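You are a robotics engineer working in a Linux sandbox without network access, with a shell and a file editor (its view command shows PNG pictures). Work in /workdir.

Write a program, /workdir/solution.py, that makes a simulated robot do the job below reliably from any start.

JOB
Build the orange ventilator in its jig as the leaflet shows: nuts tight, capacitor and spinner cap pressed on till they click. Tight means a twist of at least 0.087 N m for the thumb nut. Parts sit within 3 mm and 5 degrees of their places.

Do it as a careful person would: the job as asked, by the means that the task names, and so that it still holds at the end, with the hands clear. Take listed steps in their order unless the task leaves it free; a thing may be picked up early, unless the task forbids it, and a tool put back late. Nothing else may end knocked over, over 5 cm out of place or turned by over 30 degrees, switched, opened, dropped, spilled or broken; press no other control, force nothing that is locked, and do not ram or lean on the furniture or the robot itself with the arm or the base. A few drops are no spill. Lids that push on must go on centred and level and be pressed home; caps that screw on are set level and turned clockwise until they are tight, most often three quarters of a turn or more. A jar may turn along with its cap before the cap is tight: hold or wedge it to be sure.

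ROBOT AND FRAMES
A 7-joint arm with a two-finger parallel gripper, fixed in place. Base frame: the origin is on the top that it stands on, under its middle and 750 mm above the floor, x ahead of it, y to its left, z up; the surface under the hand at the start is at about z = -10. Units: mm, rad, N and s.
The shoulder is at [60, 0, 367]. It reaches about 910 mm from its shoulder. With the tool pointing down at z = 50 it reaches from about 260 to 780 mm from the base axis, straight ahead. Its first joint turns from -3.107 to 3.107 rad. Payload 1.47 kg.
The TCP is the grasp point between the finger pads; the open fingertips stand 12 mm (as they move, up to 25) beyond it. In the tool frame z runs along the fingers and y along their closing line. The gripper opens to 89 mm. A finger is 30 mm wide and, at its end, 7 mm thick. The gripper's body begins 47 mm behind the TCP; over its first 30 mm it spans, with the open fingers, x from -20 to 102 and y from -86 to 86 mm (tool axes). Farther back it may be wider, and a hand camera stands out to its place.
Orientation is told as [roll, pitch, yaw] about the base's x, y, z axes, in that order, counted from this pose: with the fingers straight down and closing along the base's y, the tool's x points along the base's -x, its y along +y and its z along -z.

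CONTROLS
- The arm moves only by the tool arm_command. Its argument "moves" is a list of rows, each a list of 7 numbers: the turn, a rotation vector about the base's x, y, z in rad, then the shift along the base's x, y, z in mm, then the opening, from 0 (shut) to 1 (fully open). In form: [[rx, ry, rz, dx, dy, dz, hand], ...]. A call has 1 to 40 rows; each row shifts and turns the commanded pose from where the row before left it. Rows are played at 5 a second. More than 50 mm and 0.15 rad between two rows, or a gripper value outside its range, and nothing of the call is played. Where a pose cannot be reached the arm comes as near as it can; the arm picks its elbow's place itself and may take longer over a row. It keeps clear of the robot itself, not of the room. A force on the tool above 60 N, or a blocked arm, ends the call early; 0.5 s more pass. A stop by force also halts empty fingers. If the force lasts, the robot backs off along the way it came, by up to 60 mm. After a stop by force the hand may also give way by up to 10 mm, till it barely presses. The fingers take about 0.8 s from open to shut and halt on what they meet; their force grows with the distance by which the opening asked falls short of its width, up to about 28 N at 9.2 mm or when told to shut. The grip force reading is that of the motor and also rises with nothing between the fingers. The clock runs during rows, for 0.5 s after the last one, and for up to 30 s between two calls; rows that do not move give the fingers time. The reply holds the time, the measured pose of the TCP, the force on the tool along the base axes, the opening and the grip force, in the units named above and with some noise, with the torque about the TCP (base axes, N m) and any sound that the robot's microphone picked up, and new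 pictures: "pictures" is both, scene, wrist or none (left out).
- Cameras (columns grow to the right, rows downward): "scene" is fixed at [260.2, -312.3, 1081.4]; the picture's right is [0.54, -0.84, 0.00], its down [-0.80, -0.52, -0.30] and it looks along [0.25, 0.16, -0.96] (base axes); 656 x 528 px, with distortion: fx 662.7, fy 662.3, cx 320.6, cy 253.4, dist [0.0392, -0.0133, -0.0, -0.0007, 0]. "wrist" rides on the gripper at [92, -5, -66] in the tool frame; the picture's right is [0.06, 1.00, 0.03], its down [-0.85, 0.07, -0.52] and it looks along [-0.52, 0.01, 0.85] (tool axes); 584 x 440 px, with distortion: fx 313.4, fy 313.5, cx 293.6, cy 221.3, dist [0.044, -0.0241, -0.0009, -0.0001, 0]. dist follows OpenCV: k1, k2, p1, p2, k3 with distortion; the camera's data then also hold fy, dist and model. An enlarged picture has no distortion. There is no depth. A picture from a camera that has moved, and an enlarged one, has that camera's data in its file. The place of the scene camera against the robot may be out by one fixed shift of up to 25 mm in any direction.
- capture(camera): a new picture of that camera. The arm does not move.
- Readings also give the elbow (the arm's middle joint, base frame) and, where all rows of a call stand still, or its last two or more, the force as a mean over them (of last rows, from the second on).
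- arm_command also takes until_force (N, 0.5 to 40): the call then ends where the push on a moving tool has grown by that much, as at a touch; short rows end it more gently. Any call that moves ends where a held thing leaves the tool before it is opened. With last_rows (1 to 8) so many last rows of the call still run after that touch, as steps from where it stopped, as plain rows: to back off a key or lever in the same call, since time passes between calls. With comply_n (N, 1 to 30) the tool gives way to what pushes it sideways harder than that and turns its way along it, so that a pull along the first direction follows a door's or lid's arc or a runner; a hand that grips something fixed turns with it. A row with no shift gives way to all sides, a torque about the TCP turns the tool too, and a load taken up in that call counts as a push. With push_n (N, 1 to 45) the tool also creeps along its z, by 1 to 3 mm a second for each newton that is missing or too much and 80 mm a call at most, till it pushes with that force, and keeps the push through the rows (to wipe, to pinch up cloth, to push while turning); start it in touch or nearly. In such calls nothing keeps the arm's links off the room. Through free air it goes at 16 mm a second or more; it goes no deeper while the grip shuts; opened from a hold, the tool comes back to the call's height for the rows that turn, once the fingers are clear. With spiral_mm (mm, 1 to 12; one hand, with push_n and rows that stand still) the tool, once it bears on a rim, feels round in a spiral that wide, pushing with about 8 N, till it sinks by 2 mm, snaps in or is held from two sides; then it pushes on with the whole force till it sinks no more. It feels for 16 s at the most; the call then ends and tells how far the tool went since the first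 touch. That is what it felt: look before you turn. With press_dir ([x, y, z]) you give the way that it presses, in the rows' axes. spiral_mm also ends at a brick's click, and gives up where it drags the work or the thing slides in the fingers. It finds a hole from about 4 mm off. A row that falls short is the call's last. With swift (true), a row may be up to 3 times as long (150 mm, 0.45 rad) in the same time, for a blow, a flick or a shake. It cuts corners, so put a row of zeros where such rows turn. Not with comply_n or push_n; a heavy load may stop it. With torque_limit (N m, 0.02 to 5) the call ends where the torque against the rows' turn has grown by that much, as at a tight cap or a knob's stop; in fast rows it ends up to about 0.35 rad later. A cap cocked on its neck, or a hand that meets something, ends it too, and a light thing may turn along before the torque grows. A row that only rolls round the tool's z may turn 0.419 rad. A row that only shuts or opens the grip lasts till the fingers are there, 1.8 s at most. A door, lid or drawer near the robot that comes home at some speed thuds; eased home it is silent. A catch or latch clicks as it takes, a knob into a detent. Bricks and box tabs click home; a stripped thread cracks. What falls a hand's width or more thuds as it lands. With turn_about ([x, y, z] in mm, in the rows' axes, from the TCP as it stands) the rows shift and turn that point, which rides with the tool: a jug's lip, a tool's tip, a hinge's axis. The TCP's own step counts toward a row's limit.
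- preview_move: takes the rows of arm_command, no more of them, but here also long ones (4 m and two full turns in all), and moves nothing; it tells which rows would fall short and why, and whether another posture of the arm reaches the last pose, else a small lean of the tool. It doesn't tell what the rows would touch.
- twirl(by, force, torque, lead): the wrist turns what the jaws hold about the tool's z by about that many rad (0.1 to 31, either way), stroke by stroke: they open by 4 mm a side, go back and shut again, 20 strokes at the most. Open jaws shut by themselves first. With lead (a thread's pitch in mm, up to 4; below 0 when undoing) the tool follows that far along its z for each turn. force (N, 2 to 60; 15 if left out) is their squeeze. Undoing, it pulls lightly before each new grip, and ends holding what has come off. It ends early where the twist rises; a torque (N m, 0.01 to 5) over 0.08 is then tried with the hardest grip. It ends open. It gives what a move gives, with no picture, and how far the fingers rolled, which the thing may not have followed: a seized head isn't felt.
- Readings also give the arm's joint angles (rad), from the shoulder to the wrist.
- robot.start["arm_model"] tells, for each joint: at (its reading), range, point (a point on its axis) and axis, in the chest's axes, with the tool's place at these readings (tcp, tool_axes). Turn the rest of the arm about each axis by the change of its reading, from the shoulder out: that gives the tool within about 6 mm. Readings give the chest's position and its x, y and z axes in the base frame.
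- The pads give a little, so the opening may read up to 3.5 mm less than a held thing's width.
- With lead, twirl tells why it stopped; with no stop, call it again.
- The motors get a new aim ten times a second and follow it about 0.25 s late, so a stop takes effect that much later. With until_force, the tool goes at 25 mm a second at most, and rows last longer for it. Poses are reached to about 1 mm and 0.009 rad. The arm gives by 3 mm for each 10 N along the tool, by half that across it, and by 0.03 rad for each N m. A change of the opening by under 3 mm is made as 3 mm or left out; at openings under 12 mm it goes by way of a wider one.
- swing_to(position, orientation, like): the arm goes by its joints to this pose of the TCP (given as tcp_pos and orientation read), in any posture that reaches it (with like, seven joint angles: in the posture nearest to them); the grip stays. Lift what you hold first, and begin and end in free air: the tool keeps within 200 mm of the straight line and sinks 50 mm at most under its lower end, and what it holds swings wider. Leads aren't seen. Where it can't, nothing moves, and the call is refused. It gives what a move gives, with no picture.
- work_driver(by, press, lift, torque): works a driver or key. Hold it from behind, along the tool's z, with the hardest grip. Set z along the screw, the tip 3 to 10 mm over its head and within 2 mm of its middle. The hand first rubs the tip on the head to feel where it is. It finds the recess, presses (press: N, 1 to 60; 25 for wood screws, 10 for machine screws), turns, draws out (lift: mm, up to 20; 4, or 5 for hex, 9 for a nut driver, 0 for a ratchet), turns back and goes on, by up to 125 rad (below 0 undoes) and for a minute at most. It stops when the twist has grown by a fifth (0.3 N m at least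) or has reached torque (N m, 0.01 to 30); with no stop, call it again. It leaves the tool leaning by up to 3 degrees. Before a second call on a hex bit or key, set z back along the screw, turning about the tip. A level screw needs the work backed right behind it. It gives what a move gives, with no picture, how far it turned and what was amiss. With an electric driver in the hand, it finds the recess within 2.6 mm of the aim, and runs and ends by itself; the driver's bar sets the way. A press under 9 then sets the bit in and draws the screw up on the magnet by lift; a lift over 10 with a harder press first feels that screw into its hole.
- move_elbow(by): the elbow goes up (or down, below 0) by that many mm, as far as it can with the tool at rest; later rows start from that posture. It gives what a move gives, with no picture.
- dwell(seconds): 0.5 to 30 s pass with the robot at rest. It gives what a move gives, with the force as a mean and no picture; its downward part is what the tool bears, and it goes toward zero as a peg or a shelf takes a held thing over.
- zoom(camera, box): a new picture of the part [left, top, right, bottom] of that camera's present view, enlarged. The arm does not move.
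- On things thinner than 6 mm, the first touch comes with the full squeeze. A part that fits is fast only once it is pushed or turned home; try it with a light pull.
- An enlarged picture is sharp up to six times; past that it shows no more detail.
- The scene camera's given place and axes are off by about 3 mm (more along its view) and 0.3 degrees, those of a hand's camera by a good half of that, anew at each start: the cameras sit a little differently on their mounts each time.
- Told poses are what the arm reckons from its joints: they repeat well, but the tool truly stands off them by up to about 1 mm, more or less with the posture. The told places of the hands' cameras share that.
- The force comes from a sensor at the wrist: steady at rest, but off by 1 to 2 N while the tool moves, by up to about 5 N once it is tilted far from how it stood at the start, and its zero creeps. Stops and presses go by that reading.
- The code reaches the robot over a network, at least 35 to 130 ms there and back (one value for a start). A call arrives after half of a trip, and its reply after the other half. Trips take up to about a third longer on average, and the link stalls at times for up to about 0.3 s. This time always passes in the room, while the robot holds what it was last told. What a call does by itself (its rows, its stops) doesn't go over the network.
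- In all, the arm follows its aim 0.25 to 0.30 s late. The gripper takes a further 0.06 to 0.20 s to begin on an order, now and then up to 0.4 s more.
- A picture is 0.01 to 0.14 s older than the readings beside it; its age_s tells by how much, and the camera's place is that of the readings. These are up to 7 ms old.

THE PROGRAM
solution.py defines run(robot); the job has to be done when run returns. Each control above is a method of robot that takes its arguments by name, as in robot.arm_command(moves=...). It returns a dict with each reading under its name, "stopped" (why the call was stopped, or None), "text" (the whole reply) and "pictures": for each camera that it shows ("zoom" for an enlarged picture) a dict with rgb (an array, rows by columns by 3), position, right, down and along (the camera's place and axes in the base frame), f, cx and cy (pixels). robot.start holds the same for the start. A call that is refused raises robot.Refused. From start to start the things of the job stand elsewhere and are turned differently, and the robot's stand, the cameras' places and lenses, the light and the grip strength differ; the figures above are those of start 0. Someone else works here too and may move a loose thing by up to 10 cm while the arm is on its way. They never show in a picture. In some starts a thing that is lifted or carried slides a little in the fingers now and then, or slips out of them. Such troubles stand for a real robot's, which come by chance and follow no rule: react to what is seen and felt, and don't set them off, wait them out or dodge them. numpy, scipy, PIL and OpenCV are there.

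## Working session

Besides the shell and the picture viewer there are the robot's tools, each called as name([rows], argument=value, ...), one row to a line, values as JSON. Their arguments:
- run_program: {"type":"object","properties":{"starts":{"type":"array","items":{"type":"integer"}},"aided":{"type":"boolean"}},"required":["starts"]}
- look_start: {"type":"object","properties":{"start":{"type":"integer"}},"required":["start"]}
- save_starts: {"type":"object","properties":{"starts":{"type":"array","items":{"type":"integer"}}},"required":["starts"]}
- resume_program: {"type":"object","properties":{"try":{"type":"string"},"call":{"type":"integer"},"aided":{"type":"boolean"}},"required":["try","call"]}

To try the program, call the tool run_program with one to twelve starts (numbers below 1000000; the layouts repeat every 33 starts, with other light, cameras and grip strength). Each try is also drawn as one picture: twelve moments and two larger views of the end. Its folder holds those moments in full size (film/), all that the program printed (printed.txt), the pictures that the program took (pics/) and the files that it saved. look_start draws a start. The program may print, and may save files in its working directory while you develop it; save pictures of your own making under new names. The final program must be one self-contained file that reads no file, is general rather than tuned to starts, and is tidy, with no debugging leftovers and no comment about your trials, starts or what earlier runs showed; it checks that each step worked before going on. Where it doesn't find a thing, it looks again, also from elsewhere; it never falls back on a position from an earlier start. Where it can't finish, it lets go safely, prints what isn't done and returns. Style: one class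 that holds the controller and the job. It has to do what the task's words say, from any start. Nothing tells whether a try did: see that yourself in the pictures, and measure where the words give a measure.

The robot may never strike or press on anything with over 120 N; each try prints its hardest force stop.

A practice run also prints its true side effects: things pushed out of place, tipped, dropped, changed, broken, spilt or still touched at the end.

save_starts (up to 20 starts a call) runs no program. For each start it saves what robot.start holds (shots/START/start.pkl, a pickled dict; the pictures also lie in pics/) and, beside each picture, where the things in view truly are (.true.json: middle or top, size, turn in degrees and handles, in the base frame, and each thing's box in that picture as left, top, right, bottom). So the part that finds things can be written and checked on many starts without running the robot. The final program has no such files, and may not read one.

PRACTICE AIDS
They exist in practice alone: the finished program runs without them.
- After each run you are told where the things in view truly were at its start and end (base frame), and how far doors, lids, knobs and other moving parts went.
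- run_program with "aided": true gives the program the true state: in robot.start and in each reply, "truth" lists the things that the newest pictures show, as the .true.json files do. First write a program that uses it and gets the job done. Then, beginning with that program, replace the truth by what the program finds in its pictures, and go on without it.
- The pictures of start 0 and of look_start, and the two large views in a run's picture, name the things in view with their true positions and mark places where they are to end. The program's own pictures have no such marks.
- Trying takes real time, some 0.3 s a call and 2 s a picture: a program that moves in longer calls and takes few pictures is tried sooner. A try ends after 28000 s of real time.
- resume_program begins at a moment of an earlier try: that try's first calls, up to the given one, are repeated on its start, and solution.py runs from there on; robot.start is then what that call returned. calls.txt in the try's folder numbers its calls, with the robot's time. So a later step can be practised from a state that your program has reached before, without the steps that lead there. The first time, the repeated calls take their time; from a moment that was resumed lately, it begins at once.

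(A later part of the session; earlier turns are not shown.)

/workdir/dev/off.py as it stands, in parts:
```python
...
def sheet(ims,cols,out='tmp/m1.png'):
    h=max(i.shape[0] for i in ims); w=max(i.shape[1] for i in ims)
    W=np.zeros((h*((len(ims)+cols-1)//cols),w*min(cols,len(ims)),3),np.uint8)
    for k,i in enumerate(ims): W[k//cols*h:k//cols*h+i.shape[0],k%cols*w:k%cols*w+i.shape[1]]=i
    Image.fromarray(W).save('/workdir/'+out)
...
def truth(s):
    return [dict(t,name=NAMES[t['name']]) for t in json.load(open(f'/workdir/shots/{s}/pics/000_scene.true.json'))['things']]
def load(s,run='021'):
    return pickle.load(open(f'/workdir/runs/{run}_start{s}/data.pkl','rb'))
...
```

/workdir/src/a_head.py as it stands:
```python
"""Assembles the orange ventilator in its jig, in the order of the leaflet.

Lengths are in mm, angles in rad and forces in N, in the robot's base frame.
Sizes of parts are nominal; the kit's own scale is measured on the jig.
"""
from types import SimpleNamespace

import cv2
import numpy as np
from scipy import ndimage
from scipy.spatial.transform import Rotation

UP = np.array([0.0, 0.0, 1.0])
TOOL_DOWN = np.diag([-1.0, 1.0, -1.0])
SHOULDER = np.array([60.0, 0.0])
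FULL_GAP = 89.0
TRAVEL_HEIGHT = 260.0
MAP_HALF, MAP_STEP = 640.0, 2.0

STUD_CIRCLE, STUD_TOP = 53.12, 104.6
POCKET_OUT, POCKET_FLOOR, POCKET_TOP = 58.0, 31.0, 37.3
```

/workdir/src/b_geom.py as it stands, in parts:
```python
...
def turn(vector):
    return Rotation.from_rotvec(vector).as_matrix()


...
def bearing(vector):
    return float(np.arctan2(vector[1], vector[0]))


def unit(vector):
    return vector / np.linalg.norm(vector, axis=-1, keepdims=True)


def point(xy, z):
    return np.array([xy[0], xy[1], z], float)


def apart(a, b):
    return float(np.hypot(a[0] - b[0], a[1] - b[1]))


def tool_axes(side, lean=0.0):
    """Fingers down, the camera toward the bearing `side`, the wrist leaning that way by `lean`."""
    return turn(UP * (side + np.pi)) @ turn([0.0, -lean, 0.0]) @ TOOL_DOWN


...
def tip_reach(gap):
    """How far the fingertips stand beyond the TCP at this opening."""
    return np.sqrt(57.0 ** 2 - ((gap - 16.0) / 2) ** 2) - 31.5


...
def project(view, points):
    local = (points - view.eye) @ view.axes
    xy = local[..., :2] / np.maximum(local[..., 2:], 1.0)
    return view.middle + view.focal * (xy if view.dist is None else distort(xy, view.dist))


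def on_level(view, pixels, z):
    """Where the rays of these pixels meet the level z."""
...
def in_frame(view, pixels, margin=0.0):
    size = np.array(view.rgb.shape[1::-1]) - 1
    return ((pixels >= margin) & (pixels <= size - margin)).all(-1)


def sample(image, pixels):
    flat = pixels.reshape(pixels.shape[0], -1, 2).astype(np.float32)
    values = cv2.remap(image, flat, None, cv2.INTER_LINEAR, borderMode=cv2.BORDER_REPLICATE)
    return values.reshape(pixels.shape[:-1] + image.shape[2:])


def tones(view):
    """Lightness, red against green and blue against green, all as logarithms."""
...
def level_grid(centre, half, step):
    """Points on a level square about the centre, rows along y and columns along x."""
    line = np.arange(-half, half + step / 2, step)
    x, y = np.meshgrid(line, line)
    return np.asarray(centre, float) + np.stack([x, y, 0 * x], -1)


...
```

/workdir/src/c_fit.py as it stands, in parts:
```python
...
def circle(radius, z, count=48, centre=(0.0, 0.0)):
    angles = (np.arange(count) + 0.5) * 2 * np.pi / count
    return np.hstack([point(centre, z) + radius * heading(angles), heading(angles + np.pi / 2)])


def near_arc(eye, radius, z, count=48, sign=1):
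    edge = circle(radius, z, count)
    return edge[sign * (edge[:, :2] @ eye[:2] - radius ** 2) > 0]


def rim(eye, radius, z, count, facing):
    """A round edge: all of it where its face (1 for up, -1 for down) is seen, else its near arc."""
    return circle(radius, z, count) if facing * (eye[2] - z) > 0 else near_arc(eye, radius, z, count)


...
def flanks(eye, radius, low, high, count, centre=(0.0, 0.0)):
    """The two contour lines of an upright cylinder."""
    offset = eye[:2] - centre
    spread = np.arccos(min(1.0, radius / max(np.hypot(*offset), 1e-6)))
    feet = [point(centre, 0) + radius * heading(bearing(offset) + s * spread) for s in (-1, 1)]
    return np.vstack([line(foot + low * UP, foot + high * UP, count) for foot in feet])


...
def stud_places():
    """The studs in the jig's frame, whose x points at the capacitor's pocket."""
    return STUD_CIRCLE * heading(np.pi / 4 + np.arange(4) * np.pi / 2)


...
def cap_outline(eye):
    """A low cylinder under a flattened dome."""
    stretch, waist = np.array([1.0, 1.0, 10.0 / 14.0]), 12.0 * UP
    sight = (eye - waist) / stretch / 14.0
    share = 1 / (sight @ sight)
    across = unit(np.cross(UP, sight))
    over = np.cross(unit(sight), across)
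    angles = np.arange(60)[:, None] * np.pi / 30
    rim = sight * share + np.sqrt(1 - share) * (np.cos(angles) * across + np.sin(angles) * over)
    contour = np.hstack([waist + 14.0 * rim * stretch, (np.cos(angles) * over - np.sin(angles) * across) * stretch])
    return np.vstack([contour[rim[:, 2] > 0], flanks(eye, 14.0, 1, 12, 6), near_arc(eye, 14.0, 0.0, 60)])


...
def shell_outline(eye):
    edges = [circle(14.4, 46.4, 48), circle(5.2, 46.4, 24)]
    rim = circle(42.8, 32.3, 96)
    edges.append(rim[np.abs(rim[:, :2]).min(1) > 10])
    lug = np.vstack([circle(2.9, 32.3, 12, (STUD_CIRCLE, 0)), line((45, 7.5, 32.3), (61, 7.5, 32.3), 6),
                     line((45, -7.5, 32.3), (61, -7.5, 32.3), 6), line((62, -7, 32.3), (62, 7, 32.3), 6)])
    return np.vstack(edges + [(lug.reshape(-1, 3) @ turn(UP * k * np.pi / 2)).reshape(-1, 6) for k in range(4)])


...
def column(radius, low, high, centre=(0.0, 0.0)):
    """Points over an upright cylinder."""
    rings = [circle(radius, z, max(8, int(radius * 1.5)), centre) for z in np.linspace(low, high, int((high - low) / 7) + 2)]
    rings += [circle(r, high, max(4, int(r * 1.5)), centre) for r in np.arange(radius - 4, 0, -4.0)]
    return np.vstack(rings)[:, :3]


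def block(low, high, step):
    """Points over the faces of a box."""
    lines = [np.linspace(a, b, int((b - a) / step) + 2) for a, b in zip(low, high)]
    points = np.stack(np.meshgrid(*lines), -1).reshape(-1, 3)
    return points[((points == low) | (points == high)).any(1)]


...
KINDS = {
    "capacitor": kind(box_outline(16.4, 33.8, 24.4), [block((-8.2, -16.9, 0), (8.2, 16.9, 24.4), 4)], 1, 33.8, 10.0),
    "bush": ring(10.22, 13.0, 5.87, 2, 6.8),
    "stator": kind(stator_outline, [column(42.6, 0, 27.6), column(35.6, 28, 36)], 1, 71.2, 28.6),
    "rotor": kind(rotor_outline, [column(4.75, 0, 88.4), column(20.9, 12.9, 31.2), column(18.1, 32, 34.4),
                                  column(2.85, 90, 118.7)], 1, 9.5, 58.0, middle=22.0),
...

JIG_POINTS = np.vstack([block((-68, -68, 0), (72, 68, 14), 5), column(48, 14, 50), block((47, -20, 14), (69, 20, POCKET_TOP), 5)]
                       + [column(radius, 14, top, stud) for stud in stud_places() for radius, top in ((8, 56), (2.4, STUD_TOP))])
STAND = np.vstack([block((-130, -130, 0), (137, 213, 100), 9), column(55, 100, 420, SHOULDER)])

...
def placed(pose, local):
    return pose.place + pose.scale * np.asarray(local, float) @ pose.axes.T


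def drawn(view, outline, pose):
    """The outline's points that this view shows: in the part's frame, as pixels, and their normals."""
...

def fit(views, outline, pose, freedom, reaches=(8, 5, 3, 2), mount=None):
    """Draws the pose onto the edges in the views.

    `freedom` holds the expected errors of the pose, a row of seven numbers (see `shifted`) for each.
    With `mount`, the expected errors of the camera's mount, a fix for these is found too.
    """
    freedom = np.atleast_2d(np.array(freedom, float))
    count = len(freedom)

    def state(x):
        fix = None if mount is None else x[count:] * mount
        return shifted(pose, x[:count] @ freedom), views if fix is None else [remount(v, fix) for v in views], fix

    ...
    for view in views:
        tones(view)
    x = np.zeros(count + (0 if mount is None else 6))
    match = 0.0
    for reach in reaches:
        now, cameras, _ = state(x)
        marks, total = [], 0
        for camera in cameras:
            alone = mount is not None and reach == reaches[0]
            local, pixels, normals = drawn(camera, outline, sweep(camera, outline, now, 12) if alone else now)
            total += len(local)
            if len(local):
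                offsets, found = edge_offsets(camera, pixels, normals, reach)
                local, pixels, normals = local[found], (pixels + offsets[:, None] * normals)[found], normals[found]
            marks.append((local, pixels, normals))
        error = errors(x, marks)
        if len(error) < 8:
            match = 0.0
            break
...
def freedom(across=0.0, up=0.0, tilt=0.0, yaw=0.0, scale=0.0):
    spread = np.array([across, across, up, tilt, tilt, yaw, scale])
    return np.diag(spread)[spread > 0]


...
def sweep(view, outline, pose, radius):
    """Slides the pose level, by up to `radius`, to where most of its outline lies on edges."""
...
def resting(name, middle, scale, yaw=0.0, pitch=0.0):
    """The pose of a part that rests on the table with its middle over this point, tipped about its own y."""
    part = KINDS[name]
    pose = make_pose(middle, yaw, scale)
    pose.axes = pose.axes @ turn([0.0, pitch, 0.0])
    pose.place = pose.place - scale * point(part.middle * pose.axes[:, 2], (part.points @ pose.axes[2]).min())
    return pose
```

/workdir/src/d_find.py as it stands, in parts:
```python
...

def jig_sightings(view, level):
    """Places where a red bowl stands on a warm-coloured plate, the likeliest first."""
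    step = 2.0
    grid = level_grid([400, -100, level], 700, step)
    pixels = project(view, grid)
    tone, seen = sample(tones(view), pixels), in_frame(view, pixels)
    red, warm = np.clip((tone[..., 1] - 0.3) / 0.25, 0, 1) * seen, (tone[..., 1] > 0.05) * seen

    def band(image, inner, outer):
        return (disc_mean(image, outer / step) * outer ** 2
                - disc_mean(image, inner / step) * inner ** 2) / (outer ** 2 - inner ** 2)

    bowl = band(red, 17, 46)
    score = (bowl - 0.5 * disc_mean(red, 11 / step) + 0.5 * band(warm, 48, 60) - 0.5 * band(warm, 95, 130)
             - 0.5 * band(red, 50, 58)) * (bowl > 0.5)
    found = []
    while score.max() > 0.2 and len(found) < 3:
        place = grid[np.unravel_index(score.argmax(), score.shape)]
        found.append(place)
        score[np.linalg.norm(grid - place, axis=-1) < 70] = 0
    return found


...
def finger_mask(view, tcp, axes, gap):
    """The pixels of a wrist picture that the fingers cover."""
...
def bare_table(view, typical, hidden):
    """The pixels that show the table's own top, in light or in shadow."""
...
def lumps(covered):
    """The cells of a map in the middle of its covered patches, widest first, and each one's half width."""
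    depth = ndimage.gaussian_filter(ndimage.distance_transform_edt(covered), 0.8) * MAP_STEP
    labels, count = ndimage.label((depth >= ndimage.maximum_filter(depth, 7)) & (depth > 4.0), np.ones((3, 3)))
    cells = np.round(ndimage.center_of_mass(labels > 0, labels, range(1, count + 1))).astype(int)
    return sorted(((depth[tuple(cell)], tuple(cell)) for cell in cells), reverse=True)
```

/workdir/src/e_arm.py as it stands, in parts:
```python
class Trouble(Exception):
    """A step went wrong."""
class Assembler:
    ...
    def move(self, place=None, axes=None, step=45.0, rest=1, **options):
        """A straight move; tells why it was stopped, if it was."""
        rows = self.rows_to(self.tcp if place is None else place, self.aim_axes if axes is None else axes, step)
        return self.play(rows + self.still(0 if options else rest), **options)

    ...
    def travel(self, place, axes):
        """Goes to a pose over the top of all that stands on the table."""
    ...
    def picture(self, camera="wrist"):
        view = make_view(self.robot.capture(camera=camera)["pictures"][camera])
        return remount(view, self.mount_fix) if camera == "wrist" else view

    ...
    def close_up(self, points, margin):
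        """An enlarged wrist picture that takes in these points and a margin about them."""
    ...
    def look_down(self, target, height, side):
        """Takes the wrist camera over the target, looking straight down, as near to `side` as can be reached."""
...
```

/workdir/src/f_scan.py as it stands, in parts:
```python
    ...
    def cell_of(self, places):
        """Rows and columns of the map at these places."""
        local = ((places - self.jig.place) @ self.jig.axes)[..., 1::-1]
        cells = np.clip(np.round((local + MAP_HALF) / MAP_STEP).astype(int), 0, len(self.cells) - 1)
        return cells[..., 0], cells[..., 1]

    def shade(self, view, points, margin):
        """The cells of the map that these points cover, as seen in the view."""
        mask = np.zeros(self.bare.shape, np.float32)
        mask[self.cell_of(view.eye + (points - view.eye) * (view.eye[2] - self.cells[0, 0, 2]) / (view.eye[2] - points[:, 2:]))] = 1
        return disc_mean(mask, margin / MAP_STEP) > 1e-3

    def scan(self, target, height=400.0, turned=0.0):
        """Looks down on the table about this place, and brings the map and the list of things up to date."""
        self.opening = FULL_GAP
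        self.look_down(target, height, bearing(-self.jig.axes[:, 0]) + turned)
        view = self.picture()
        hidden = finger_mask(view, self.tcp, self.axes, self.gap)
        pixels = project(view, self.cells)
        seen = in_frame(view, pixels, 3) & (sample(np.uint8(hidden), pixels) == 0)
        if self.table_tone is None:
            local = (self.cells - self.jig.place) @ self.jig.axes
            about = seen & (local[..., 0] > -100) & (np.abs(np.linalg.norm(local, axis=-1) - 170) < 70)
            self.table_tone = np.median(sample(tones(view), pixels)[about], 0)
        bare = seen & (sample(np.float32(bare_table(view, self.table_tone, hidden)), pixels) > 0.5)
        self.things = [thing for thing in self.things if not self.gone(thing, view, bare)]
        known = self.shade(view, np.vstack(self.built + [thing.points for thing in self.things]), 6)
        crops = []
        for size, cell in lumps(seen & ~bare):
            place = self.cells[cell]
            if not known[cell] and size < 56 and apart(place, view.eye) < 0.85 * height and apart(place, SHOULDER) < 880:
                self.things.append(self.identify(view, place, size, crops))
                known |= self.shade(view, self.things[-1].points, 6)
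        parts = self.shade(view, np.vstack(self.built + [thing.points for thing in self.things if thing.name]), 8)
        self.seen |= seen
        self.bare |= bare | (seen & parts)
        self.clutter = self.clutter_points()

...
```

View /workdir/tmp/m1.png

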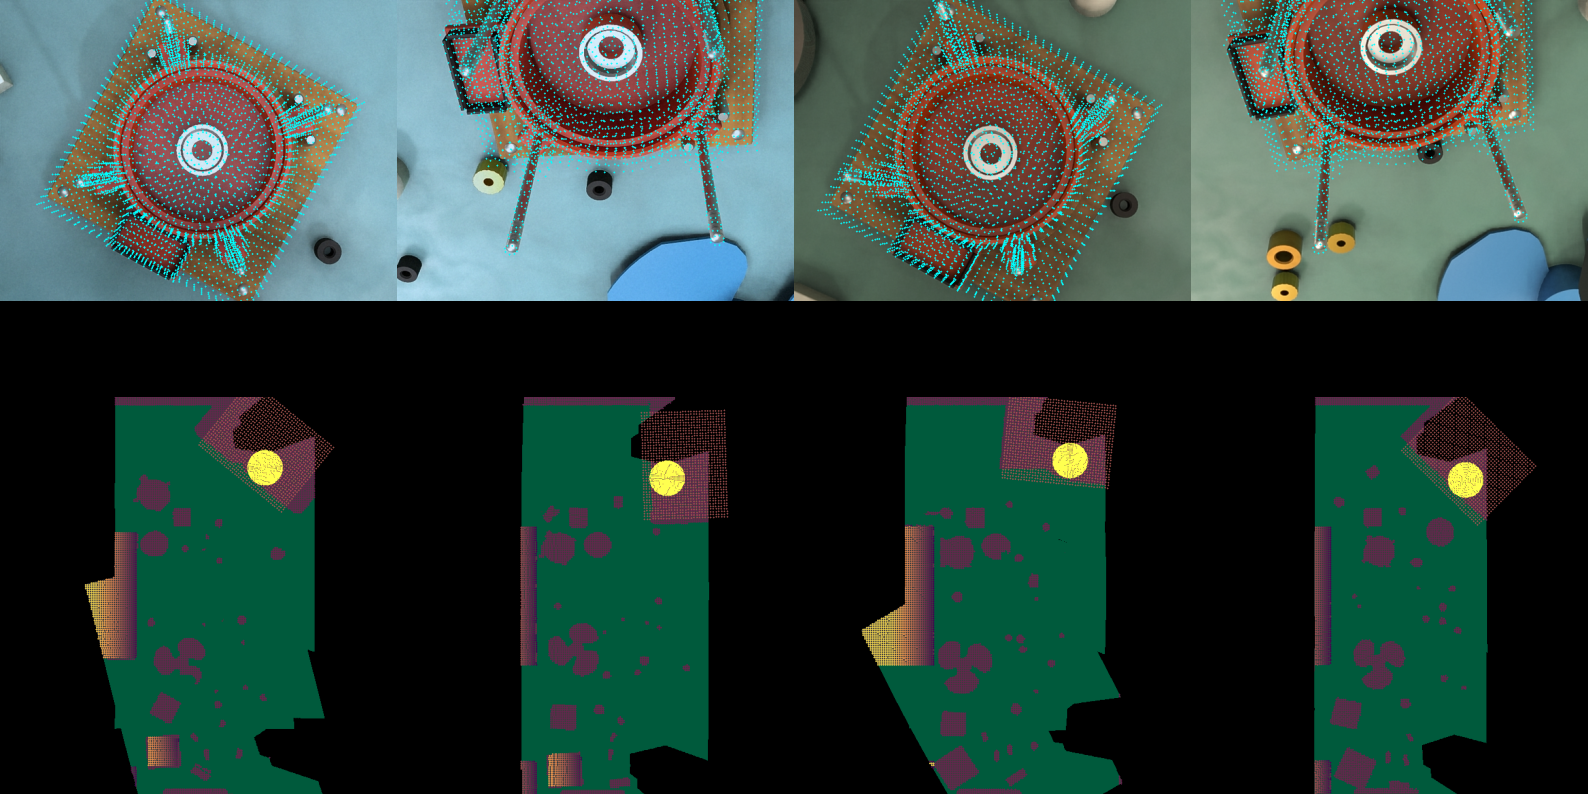

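```bash
cd /workdir && cat > tmp/c5.py <<'E'
exec(open('dev/off.py').read())
out=pickle.load(open('tmp/cls.pkl','rb'))
from collections import defaultdict
G=defaultdict(list); TT={s:load(s)['tone'] for s in (0,5,8,11,13,16,18)}
ims=[]
for s,lab,d,R,n in out:
    n=lab[0] if lab and lab[0] in R else n; p=R[n][0]
    if p.match<.55: continue
    k=KINDS[n]; P=placed(p,(k.points-k.middle*UP)*.85+k.middle*UP)
    t=sample(tones(d['crop']),project(d['crop'],P))-[TT[s][0],0,0]
    G[(lab[0] if lab else '-',n,p.match>.8)].append(np.r_[np.percentile(t[:,0],75),np.percentile(t[:,1],75),np.percentile(t[:,2],25),R[n][1]])
    if n=='capacitor' and lab:
        y,z=np.meshgrid(np.linspace(-16,16,129),np.linspace(23.6,.8,92)); F=np.stack([0*y+8.2,y,z],-1)
        ims.append(sample(d['crop'].rgb,project(d['crop'],placed(p,F))))
for k in sorted(G): print(k,len(G[k]),np.min(G[k],0),np.max(G[k],0))
print([(round(R['spacer'][1],2),round(R['nut'][1],2)) for s,lab,d,R,n in out if lab==['spacer']])
print([(round(R['spacer'][1],2),round(R['nut'][1],2)) for s,lab,d,R,n in out if lab==['nut']])
sheet(ims,8)
E
python3 tmp/c5.py
```

```text
('-', 'bush', False) 1 [-0.47  0.69 -0.41  0.42] [-0.47  0.69 -0.41  0.42]
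('-', 'cap', False) 1 [-0.55  0.89 -0.82  0.9 ] [-0.55  0.89 -0.82  0.9 ]
('-', 'cap', True) 10 [ 0.3  -0.06 -0.18  0.74] [ 0.69  0.14 -0.02  0.85]
('-', 'capacitor', False) 1 [-0.59 -0.01 -0.06  0.5 ] [-0.59 -0.01 -0.06  0.5 ]
('-', 'grommet', False) 1 [-0.28  0.74 -0.53  0.51] [-0.28  0.74 -0.53  0.51]
('bush', 'bush', False) 3 [-0.73  0.37 -0.87  0.87] [-0.03  0.54 -0.72  0.9 ]
('bush', 'bush', True) 10 [-0.57  0.32 -0.91  0.86] [ 0.31  0.52 -0.53  0.91]
('capacitor', 'capacitor', True) 8 [ 0.37 -0.08 -0.15  0.69] [0.7  0.14 0.02 0.84]
('front shell', 'front shell', False) 2 [-0.62  1.01 -1.08  0.85] [-0.24  1.05 -0.59  0.85]
('front shell', 'front shell', True) 5 [-0.59  0.82 -0.78  0.65] [-0.17  0.97 -0.42  0.83]
('grommet', 'grommet', True) 24 [-1.07 -0.03 -0.12  0.79] [-0.48  0.12  0.03  0.88]
('nut', 'nut', False) 4 [-0.82  0.34 -1.26  0.91] [-0.07  0.39 -1.19  0.92]
('nut', 'nut', True) 24 [-0.55 -0.07 -1.24  0.86] [ 0.73  0.41 -0.26  0.93]
('rotor', 'rotor', False) 3 [-0.23  0.05 -0.18  0.61] [-0.08  0.14 -0.13  0.62]
('rotor', 'rotor', True) 5 [-0.37 -0.06 -0.18  0.64] [ 0.22  0.08 -0.    0.72]
('spacer', 'spacer', False) 2 [ 0.48  0.05 -0.17  0.79] [ 0.55  0.09 -0.12  0.79]
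('spacer', 'spacer', True) 5 [ 0.41 -0.1  -0.18  0.75] [ 0.55  0.13 -0.05  0.83]
('stator', 'stator', True) 7 [-0.42  0.57 -0.94  0.81] [-0.05  0.84 -0.42  0.84]
[(0.75, 0.63), (0.8, 0.67), (0.79, 0.65), (0.79, 0.65), (0.81, 0.7), (0.82, 0.7), (0.83, 0.69)]
[(0.71, 0.93), (0.71, 0.92), (0.61, 0.86), (0.7, 0.92), (0.65, 0.89), (0.73, 0.91), (0.66, 0.9), (0.73, 0.91), (0.65, 0.89), (0.65, 0.89), (0.68, 0.9), (0.69, 0.91), (0.74, 0.92), (0.75, 0.92), (0.75, 0.91), (0.75, 0.92), (0.71, 0.93), (0.71, 0.93), (0.67, 0.91), (0.7, 0.91), (0.71, 0.92), (0.7, 0.91), (0.7, 0.91), (0.72, 0.91), (0.68, 0.9), (0.69, 0.91), (0.63, 0.87), (0.65, 0.88)]
```

View /workdir/tmp/m1.png

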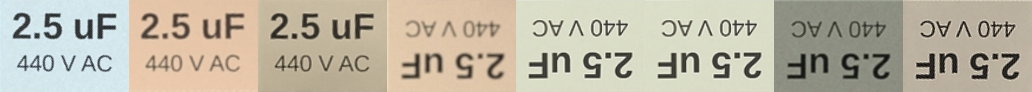

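```bash
cd /workdir && python3 - <<'E'
p='/workdir/src/c_fit.py'; s=open(p).read()
s=s.replace("def fit(views, outline, pose, freedom, reaches=(8, 5, 3, 2), mount=None):","def fit(views, outline, pose, freedom, reaches=(10, 7, 5, 3, 2), search=0.0, mount=None):")
s=s.replace('''    With `mount`, the''','''    With `search`, each view is first swept that far. With `mount`, the''')
s=s.replace("the expected errors of the camera's mount, a fix for these is found too.","the expected errors of the\n    camera's mount, a fix for these is found too.")
s=s.replace('''            alone = mount is not None and reach == reaches[0]
            local, pixels, normals = drawn(camera, outline, sweep(camera, outline, now, 12) if alone else now)
''','''            start = sweep(camera, outline, now, search) if search and reach == reaches[0] else now
            local, pixels, normals = drawn(camera, outline, start)
''')
s=s.replace("flanks(eye, 14.0, 1, 12, 6), near_arc(eye, 14.0, 0.0, 60)])","flanks(eye, 14.0, 1, 12, 6), rim(eye, 14.0, 0.0, 60, -1)])")
s=s.replace("    rim = sight * share","    edge = sight * share").replace("14.0 * rim * stretch","14.0 * edge * stretch").replace("contour[rim[:, 2] > 0]","contour[edge[:, 2] > 0]")
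s=s.replace("    rim = circle(42.8, 32.3, 96)\n    edges.append(rim[np.abs(rim[:, :2]).min(1) > 10])","    brim = circle(42.8, 32.3, 96)\n    edges.append(brim[np.abs(brim[:, :2]).min(1) > 10])")
a=s.index('JIG_POINTS ='); b=s.index('STAND =')
s=s[:a]+'''JIG_POINTS = np.vstack([block((-62, -62, 0), (62, 62, 12), 5), block((48, -20, 31), (69, 20, POCKET_TOP), 5)]
                       + [circle(46, z, 64)[:, :3] for z in range(18, 52, 8)]
                       + [column(radius, 12, top, stud) for stud in stud_places() for radius, top in ((8, 52), (2.4, STUD_TOP))])
'''+s[b:]
s=s.replace("STAND = np.vstack([block((-130, -130, 0), (137, 213, 100), 9), column(55, 100, 420, SHOULDER)])","STAND = block((-130, -130, 0), (137, 213, 100), 9)\nTRUNK = column(55, 100, 420, SHOULDER)")
s+='''

def pitch_of(axes):
    return float(np.arctan2(-axes[2, 0], axes[2, 2]))
'''
open(p,'w').write(s)

p='/workdir/src/d_find.py'; s=open(p).read()
s=s.replace("(depth > 4.0)","(depth > 2.8)")
s+='''

def coloured_like(name, view, pose, table_tone):
    """Whether the picture has this part's colour where the part would be."""
    part = KINDS[name]
    inside = placed(pose, 0.85 * part.points + 0.15 * part.middle * UP)
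    tone = sample(tones(view), project(view, inside))
    light, red, blue = np.percentile(tone[:, 0], 75) - table_tone[0], np.median(tone[:, 1]), np.percentile(tone[:, 2], 25)
    neutral = abs(red) < 0.3 and blue > -0.38
    return {"bush": red > 0.05 and blue < -0.35, "nut": red < 0.5 and blue < -0.2, "grommet": neutral and light < -0.2,
            "rotor": neutral and light < 0.6, "stator": red < 0.6 and blue < -0.25, "front shell": red > 0.6,
            "impeller": red < -0.25 and blue > -0.05}.get(name, neutral and light > 0.05)


def attitudes(name, tumbled):
    """The yaws and pitches in which a part is looked for; `tumbled` adds those after a fall."""
    def all_round(pitches, period, count):
        return [(period * k / count, pitch) for pitch in pitches for k in range(count)]

    if name == "capacitor":
        return all_round((-QUARTER, 0.0), np.pi, 18)
    if name == "rotor":
        return [(0.0, 0.0)] + all_round(ROTOR_PITCHES, 2 * np.pi, 72)
    if name in ("front shell", "impeller"):
        return all_round((0.0,), QUARTER if name == "front shell" else 2 * np.pi / 3, 24)
    if name == "cap" and tumbled:
        return [(0.0, 0.0), (0.0, np.pi)] + all_round((QUARTER,), 2 * np.pi, 24)
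    return [(0.0, 0.0)] + (all_round((QUARTER,), 2 * np.pi, 24) if tumbled else [])


def recognise(view, name, middle, scale, tumbled, search):
    """The pose near this point of the table in which the part best explains the view."""
    part, poses = KINDS[name], []
    for yaw, pitch in attitudes(name, tumbled):
        pose = resting(name, middle, scale, yaw, pitch)
        seen = placed(pose, part.middle * UP)
        pose.place += point(on_level(view, project(view, middle + 6 * UP), seen[2]) - seen, 0)
        poses.append(sweep(view, part.outline, pose, search))
    rough = max(poses, key=lambda pose: pose.match + 0.05 * pose.axes[2, 2])
    pose = fit([view], part.outline, rough, freedom(across=2, yaw=0.05, scale=0.01), (5, 3, 2))
    pose.match = (pose.match + rough.match) / 2
    return pose


def read_label(view, pose):
    """The capacitor's pose with x through its label and z toward the bold line, and whether the print was seen."""
    def reversed_about(pose, axis):
        flipped = SimpleNamespace(**vars(pose))
        flipped.axes = pose.axes @ turn(np.pi * np.eye(3)[axis])
        flipped.place = pose.place + pose.scale * 12.2 * (pose.axes - flipped.axes)[:, 2]
        return flipped

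    facing = unit(view.eye - pose.place) @ pose.axes[:, 0]
    if abs(facing) < 0.35:
        return pose, False
    pose = pose if facing > 0 else reversed_about(pose, 2)
    y, z = np.meshgrid(np.linspace(-13, 13, 105), np.linspace(21.5, 2.9, 76))
    light = sample(tones(view), project(view, placed(pose, np.stack([0 * y + 8.2, y, z], -1))))[..., 0].copy()
    ink = cv2.morphologyEx(light, cv2.MORPH_BLACKHAT, np.ones((13, 13), np.uint8))
    upper, lower = ink[:38].mean(), ink[38:].mean()
    if max(upper, lower) < 0.07:
        return reversed_about(pose, 2), False
    return (pose if upper > lower else reversed_about(pose, 0)), True


def make_thing(name, pose, sure=True):
    """A part on the table; `sure` tells whether it is known which way round it lies."""
    return SimpleNamespace(name=name, pose=pose, points=placed(pose, KINDS[name].points), sure=sure, failed=[])
'''
open(p,'w').write(s)

p='/workdir/src/a_head.py'; s=open(p).read()
s=s.replace("UP = np","QUARTER = np.pi / 2\nUP = np",1)
s+="ROTOR_PITCHES = (QUARTER, QUARTER + 0.21)\n"
open(p,'w').write(s)

p='/workdir/src/f_scan.py'; s=open(p).read()
a=s.index('    def scan(')
s=s[:a]+'''    def scan(self, target, height=400.0, turned=0.0, tumbled=()):
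        """Looks down on the table about this place, and brings the map and the list of things up to date."""
        self.opening = FULL_GAP
        self.look_down(target, height, bearing(-self.jig.axes[:, 0]) + turned)
        view = self.picture()
        hidden = finger_mask(view, self.tcp, self.axes, self.gap)
        pixels = project(view, self.cells)
        seen = in_frame(view, pixels, 3) & (sample(np.uint8(hidden), pixels) == 0)
        if self.table_tone is None:
            local = (self.cells - self.jig.place) @ self.jig.axes
            about = seen & (local[..., 0] > -100) & (np.abs(np.linalg.norm(local, axis=-1) - 170) < 70)
            self.table_tone = np.median(sample(tones(view), pixels)[about], 0)
        bare = seen & (sample(np.float32(bare_table(view, self.table_tone, hidden)), pixels) > 0.5)
        self.things = [thing for thing in self.things if not self.gone(thing, view, bare)]
        known = ~seen | self.shade(view, np.vstack(self.built + [thing.points for thing in self.things]), 5)
        for size, cell in lumps(~bare):
            place = self.cells[cell]
            if not known[cell] and size < 56 and apart(place, view.eye) < 0.85 * height and apart(place, SHOULDER) < 880:
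                self.things.append(self.identify(point(place, self.table), size, tumbled))
                known |= self.shade(view, self.things[-1].points, 5)
        parts = self.shade(view, np.vstack(self.built + [thing.points for thing in self.things if thing.name]), 9)
        self.seen |= seen
        self.bare |= bare | (seen & parts)
        self.clutter = self.clutter_points()

    def gone(self, thing, view, bare):
        """Whether bare table shows where this thing was."""
        body = ndimage.binary_erosion(self.shade(view, thing.points, 4), iterations=3)
        return body.any() and bare[body].mean() > 0.5

    def identify(self, middle, size, tumbled):
        """The part that makes a patch of this half width on the table; a thing without a name if it is none."""
        view, found = self.close_up(middle, 110 if size > 18 else 80), []
        for name, (least, most, search) in PATCHES.items():
            if self.loose[name] and least < size < most:
                pose = recognise(view, name, middle, self.scale, name in tumbled, search)
                if pose.match > 0.64 and coloured_like(name, view, pose, self.table_tone):
                    found.append(make_thing(name, pose))
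        if not found:
            return SimpleNamespace(name=None, points=middle + column(size, 0, min(45, 3 * size)))
        thing = max(found, key=lambda thing: thing.pose.match)
        if thing.name == "capacitor":
            thing = make_thing(thing.name, *read_label(view, thing.pose))
        middle = placed(thing.pose, KINDS[thing.name].middle * UP)
        self.things = [other for other in self.things if apart(other.points.mean(0), middle) > KINDS[thing.name].radius
                       or other.name not in (None, thing.name)]
        return thing

    def clutter_points(self):
        """Points on what covers the table besides the parts; a large thing behind the jig rises like the leaflet."""
        covered, (rows, columns) = ~self.bare, np.indices(self.bare.shape)
        large = cv2.morphologyEx(np.uint8(covered), cv2.MORPH_OPEN, np.ones((65, 65), np.uint8)) > 0
        front = np.minimum.accumulate(np.where(covered, len(covered) - 1, columns)[:, ::-1], axis=1)[:, ::-1]
        depth = (front - columns) * MAP_STEP
        rising = large & (front < len(covered) / 2) & self.seen[rows, front - 8] & (depth < 280)
        heights = np.where(rising, np.minimum(2 * depth, 280), 45 * (self.seen & ndimage.binary_opening(covered)))
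        heights, cells = ndimage.maximum_filter(heights, 2)[::3, ::3], self.cells[::3, ::3] - 6 * UP
        lowest = ndimage.minimum_filter(heights, 3)
        walls = [cells[(lowest < z - 12) & (z < heights)] + z * UP for z in range(13, 280, 9)]
        return np.vstack(walls + [cells[heights > 0] + heights[heights > 0, None] * UP, STAND])

    def obstacles(self, but=None):
        """Points on all that the hand has to keep clear of."""
        return np.vstack([self.clutter] + self.built + [thing.points for thing in self.things if thing is not but])

    def named(self, name):
        return [thing for thing in self.things if thing.name == name]

    def survey(self):
        """Maps the table round the jig and finds the parts on it."""
        self.cells = self.jig.place + level_grid(6 * UP, MAP_HALF, MAP_STEP) @ self.jig.axes.T
        self.bare, self.seen = np.zeros((2, *self.cells.shape[:2]), bool)
        self.built = [placed(self.jig, JIG_POINTS)]
        for aside in (0, 300, -300):
            self.scan(placed(self.jig, (40, aside, 0)), 480)
        if not self.named("rotor"):
            self.search("rotor")

    def search(self, name):
        """Looks for a part from more and more places, first where it was last met."""
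        places = [(150, 0), (0, 200), (0, -200), (220, 250), (220, -250), (-60, 0), (-60, 400), (-60, -400), (380, 0)]
        views = [(placed(self.jig, point(xy, 0)), turned) for turned in (1.2, -1.2) for xy in places]
        if name in self.last_met:
            views = [(self.last_met[name], 0.0), (self.last_met[name], 2.0)] + views
        for target, turned in views:
            self.things = [thing for thing in self.things if thing.name or apart(thing.points[0], target) > 260]
            self.scan(target, 400, turned, tumbled=(name,))
            if self.named(name):
                return
        raise Trouble(f"no {name} was found", final=True)

    def free_spots(self, radius):
        """Places well within reach with the most room round them, the best first."""
        covered = ~self.bare
        covered[self.cell_of(self.obstacles())] = True
        room = ndimage.distance_transform_edt(~covered) * MAP_STEP
        reach = np.linalg.norm(self.cells[..., :2] - SHOULDER, axis=-1)
        merit = (np.minimum(room, radius + 110) - np.maximum(np.abs(reach - 450) - 90, 0)
                 - 0.04 * np.linalg.norm(self.cells - self.tcp, axis=-1))
        merit[(room < radius + 20) | (np.abs(reach - 470) > 190)] = -np.inf
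        spots = []
        while len(spots) < 6 and merit.max() > -np.inf:
            spots.append(point(self.cells[np.unravel_index(merit.argmax(), merit.shape)], self.table))
            merit[np.linalg.norm(self.cells - spots[-1], axis=-1) < 60] = -np.inf
        return spots

    def feel_table(self):
        """Touches the table with the fingertips, which puts its height and the camera's mount right."""
        for spot in self.free_spots(20):
            poses = [(spot + tip_reach(20) * UP, tool_axes(side)) for side in SIDES]
            for index in self.roomiest(poses, 20, 20)[:1]:
                place, axes = poses[index]
                self.opening = 20.0
                self.travel(place + 14 * UP, axes)
                if self.move(place - 8 * UP, step=1.5, until_force=2.5):
                    error = self.tcp[2] - tip_reach(self.gap) - self.table
                    self.mount_fix[:3] -= error * self.lens_axes[2]
                    self.table += error
                    for pose in [self.jig] + [thing.pose for thing in self.things if thing.name]:
                        pose.place[2] += error
                    return
        raise Trouble("the table was not felt", final=True)
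'''
open(p,'w').write(s)

p='/workdir/src/d_find.py'; s=open(p).read()
s=s.replace('''def jig_sightings(''','''# The half widths of the patch that a part covers on the table, and how far its middle may lie from the patch's.
PATCHES = {"grommet": (2, 11, 7), "spacer": (2, 13, 9), "nut": (2, 14, 7), "bush": (2, 16, 9), "cap": (2, 20, 12),
           "capacitor": (2, 22, 15), "rotor": (7, 30, 15), "stator": (22, 56, 18), "front shell": (30, 56, 18),
           "impeller": (19, 42, 70)}


def jig_sightings(''',1)
open(p,'w').write(s)
E
cat > tmp/c6.py <<'E'
exec(open('dev/off.py').read())
import time
from collections import defaultdict
G=defaultdict(list)
for s in (0,5,8,11,13,16,18):
    D=load(s); j=D['jig']; T=truth(s); t0=time.time()
    for d in D['dump']:
        v=d['crop']; R=[]
        for n,(lo,hi,search) in PATCHES.items():
            if lo<d['size']<hi:
                p=recognise(v,n,point(d['place'],j.place[2]),j.scale,len(sys.argv)>1,search)
                if coloured_like(n,v,p,D['tone']): R.append((p.match,n,p))
        if not R: continue
        m,n,p=max(R,key=lambda r:r[0]); c=placed(p,KINDS[n].height/2*UP)
        lab=[t['name'] for t in T if apart(t['centre'],c)<(4 if n!='impeller' else 12)]
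        x=''
        if n=='capacitor' and m>.64:
            q,sure=read_label(v,p); x=' %d %.0f %.0f|'%(sure,np.degrees(pitch_of(q.axes)),np.degrees(bearing(q.axes[:,1]))-[t['yaw'] for t in T if t['name']==n][0])
        if n=='rotor' and m>.64: x=' p%.0f|'%np.degrees(pitch_of(p.axes))
        if n not in('rotor','capacitor') and abs(pitch_of(p.axes))>.1: x='L'
        if m>.45: G[(lab[0] if lab else '-',n)].append('%.2f'%m+x)
    print(s,round(time.time()-t0),end='; ')
for k in sorted(G): print(k,' '.join(G[k]))
E
python3 tmp/c6.py
```

```text
0 10; 5 13; 8 9; 11 14; 13 9; 16 12; 18 12; ('-', 'bush') 0.55
('-', 'cap') 0.87 0.46 0.88 0.89 0.88 0.91 0.89 0.83 0.86 0.92 0.89
('-', 'nut') 0.48
('bush', 'bush') 0.82 0.87 0.78 0.86 0.88 0.86 0.81 0.85 0.90 0.85 0.88 0.91 0.88
('capacitor', 'capacitor') 0.89 1 -90 180| 0.84 1 -90 179| 0.91 1 -90 180| 0.86 1 -90 -180| 0.87 1 -90 -181| 0.87 1 -90 -181| 0.91 1 -90 180| 0.66 0 -0 -2|
('front shell', 'front shell') 0.82 0.79 0.85 0.80 0.83 0.81 0.87
('grommet', 'grommet') 0.87 0.87 0.92 0.92 0.83 0.85 0.89 0.87 0.88 0.84 0.85 0.84 0.89 0.89 0.91 0.85 0.90 0.86 0.85 0.85 0.85 0.90 0.88 0.89
('impeller', 'impeller') 0.81 0.80 0.74 0.81 0.71 0.74 0.75 0.69 0.71 0.73 0.65 0.74 0.71 0.74 0.66 0.74 0.73 0.69 0.75 0.77 0.78 0.78 0.78 0.68 0.77 0.76 0.78
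('nut', 'nut') 0.92 0.91 0.89 0.91 0.92 0.82 0.90 0.87 0.93 0.94 0.87 0.90 0.80 0.86 0.83 0.81 0.88 0.92 0.94 0.86 0.86 0.91 0.89 0.86 0.91 0.93 0.90 0.91
('rotor', 'rotor') 0.80 p-0| 0.75 p-0| 0.72 p102| 0.71 p102| 0.70 p90| 0.75 p-0| 0.81 p-0| 0.71 p90|
('spacer', 'spacer') 0.79 0.81 0.79 0.77 0.81 0.83 0.84
('stator', 'stator') 0.86 0.86 0.86 0.87 0.86 0.91 0.92
```

```bash
cd /workdir && ls src dev && wc -l src/*.py && cat src/a_head.py src/b_geom.py
```

```text
dev:
base.py
build.sh
e1.py
harness.py
lg.sh
mont.py
off.py
old_handle.py
t1.py
t_collect.py
t_rot.py
t_scan.py
util.py

src:
a_head.py
b_geom.py
c_fit.py
d_find.py
d_hand.py
e_arm.py
f_scan.py
   23 src/a_head.py
  124 src/b_geom.py
  345 src/c_fit.py
  147 src/d_find.py
   25 src/d_hand.py
  213 src/e_arm.py
  137 src/f_scan.py
 1014 total
"""Assembles the orange ventilator in its jig, in the order of the leaflet.

Lengths are in mm, angles in rad and forces in N, in the robot's base frame.
Sizes of parts are nominal; the kit's own scale is measured on the jig.
"""
from types import SimpleNamespace

import cv2
import numpy as np
from scipy import ndimage
from scipy.spatial.transform import Rotation

QUARTER = np.pi / 2
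UP = np.array([0.0, 0.0, 1.0])
TOOL_DOWN = np.diag([-1.0, 1.0, -1.0])
SHOULDER = np.array([60.0, 0.0])
FULL_GAP = 89.0
TRAVEL_HEIGHT = 260.0
MAP_HALF, MAP_STEP = 640.0, 2.0

STUD_CIRCLE, STUD_TOP = 53.12, 104.6
POCKET_OUT, POCKET_FLOOR, POCKET_TOP = 58.0, 31.0, 37.3
ROTOR_PITCHES = (QUARTER, QUARTER + 0.21)


# ---------------------------------------------------------------- geometry

def turn(vector):
    return Rotation.from_rotvec(vector).as_matrix()


def turn_vector(matrix):
    return Rotation.from_matrix(matrix).as_rotvec()


def wrap(angle, period=2 * np.pi):
    return (angle + period / 2) % period - period / 2


def heading(angle):
    angle = np.asarray(angle, float)
    return np.stack([np.cos(angle), np.sin(angle), 0 * angle], -1)


def bearing(vector):
    return float(np.arctan2(vector[1], vector[0]))


def unit(vector):
    return vector / np.linalg.norm(vector, axis=-1, keepdims=True)


def point(xy, z):
    return np.array([xy[0], xy[1], z], float)


def apart(a, b):
    return float(np.hypot(a[0] - b[0], a[1] - b[1]))


def tool_axes(side, lean=0.0):
    """Fingers down, the camera toward the bearing `side`, the wrist leaning that way by `lean`."""
    return turn(UP * (side + np.pi)) @ turn([0.0, -lean, 0.0]) @ TOOL_DOWN


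def side_of(axes):
    return bearing(axes[:, 1]) + np.pi / 2


def tip_reach(gap):
    """How far the fingertips stand beyond the TCP at this opening."""
    return np.sqrt(57.0 ** 2 - ((gap - 16.0) / 2) ** 2) - 31.5


# ---------------------------------------------------------------- pictures

def make_view(picture):
    return SimpleNamespace(
        rgb=picture["rgb"], eye=np.array(picture["position"], float),
        axes=np.array([picture["right"], picture["down"], picture["along"]], float).T,
        focal=np.array([picture["f"], picture.get("fy", picture["f"])]),
        middle=np.array([picture["cx"], picture["cy"]]), dist=picture.get("dist"), tones=None, edges={})


def remount(view, fix):
    """The view with its camera shifted by fix[:3] and turned by fix[3:], in its own axes."""
    moved = SimpleNamespace(**vars(view))
    moved.eye, moved.axes = view.eye + view.axes @ fix[:3], view.axes @ turn(fix[3:])
    return moved


def distort(xy, dist):
    k1, k2, p1, p2, k3 = dist
    x, y = xy[..., 0], xy[..., 1]
    r = np.minimum(x * x + y * y, 2.5)
    return np.stack([x * k + 2 * p1 * x * y + p2 * (r + 2 * x * x),
                     y * k + p1 * (r + 2 * y * y) + 2 * p2 * x * y], -1)


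def project(view, points):
    local = (points - view.eye) @ view.axes
    xy = local[..., :2] / np.maximum(local[..., 2:], 1.0)
    return view.middle + view.focal * (xy if view.dist is None else distort(xy, view.dist))


def on_level(view, pixels, z):
    """Where the rays of these pixels meet the level z."""
    seen = xy = (np.asarray(pixels, float) - view.middle) / view.focal
    for _ in range(0 if view.dist is None else 6):
        xy = xy + seen - distort(xy, view.dist)
    rays = xy @ view.axes[:, :2].T + view.axes[:, 2]
    return view.eye + rays * ((z - view.eye[2]) / np.minimum(rays[..., 2:], -1e-3))


def in_frame(view, pixels, margin=0.0):
    size = np.array(view.rgb.shape[1::-1]) - 1
    return ((pixels >= margin) & (pixels <= size - margin)).all(-1)


def sample(image, pixels):
    flat = pixels.reshape(pixels.shape[0], -1, 2).astype(np.float32)
    values = cv2.remap(image, flat, None, cv2.INTER_LINEAR, borderMode=cv2.BORDER_REPLICATE)
    return values.reshape(pixels.shape[:-1] + image.shape[2:])


def tones(view):
    """Lightness, red against green and blue against green, all as logarithms."""
    if view.tones is None:
        smooth = cv2.GaussianBlur(view.rgb.astype(np.float32), (0, 0), 0.8)
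        red, green, blue = np.moveaxis(np.log(smooth + 12), -1, 0)
        view.tones = np.dstack([(red + green + blue) / 3, red - green, blue - green])
    return view.tones


def level_grid(centre, half, step):
    """Points on a level square about the centre, rows along y and columns along x."""
    line = np.arange(-half, half + step / 2, step)
    x, y = np.meshgrid(line, line)
    return np.asarray(centre, float) + np.stack([x, y, 0 * x], -1)


def disc_mean(image, radius):
    n = int(np.ceil(radius))
    x, y = np.mgrid[-n:n + 1, -n:n + 1]
    disc = (np.hypot(x, y) <= radius).astype(np.float32)
    return cv2.filter2D(image.astype(np.float32), -1, disc / disc.sum())
```

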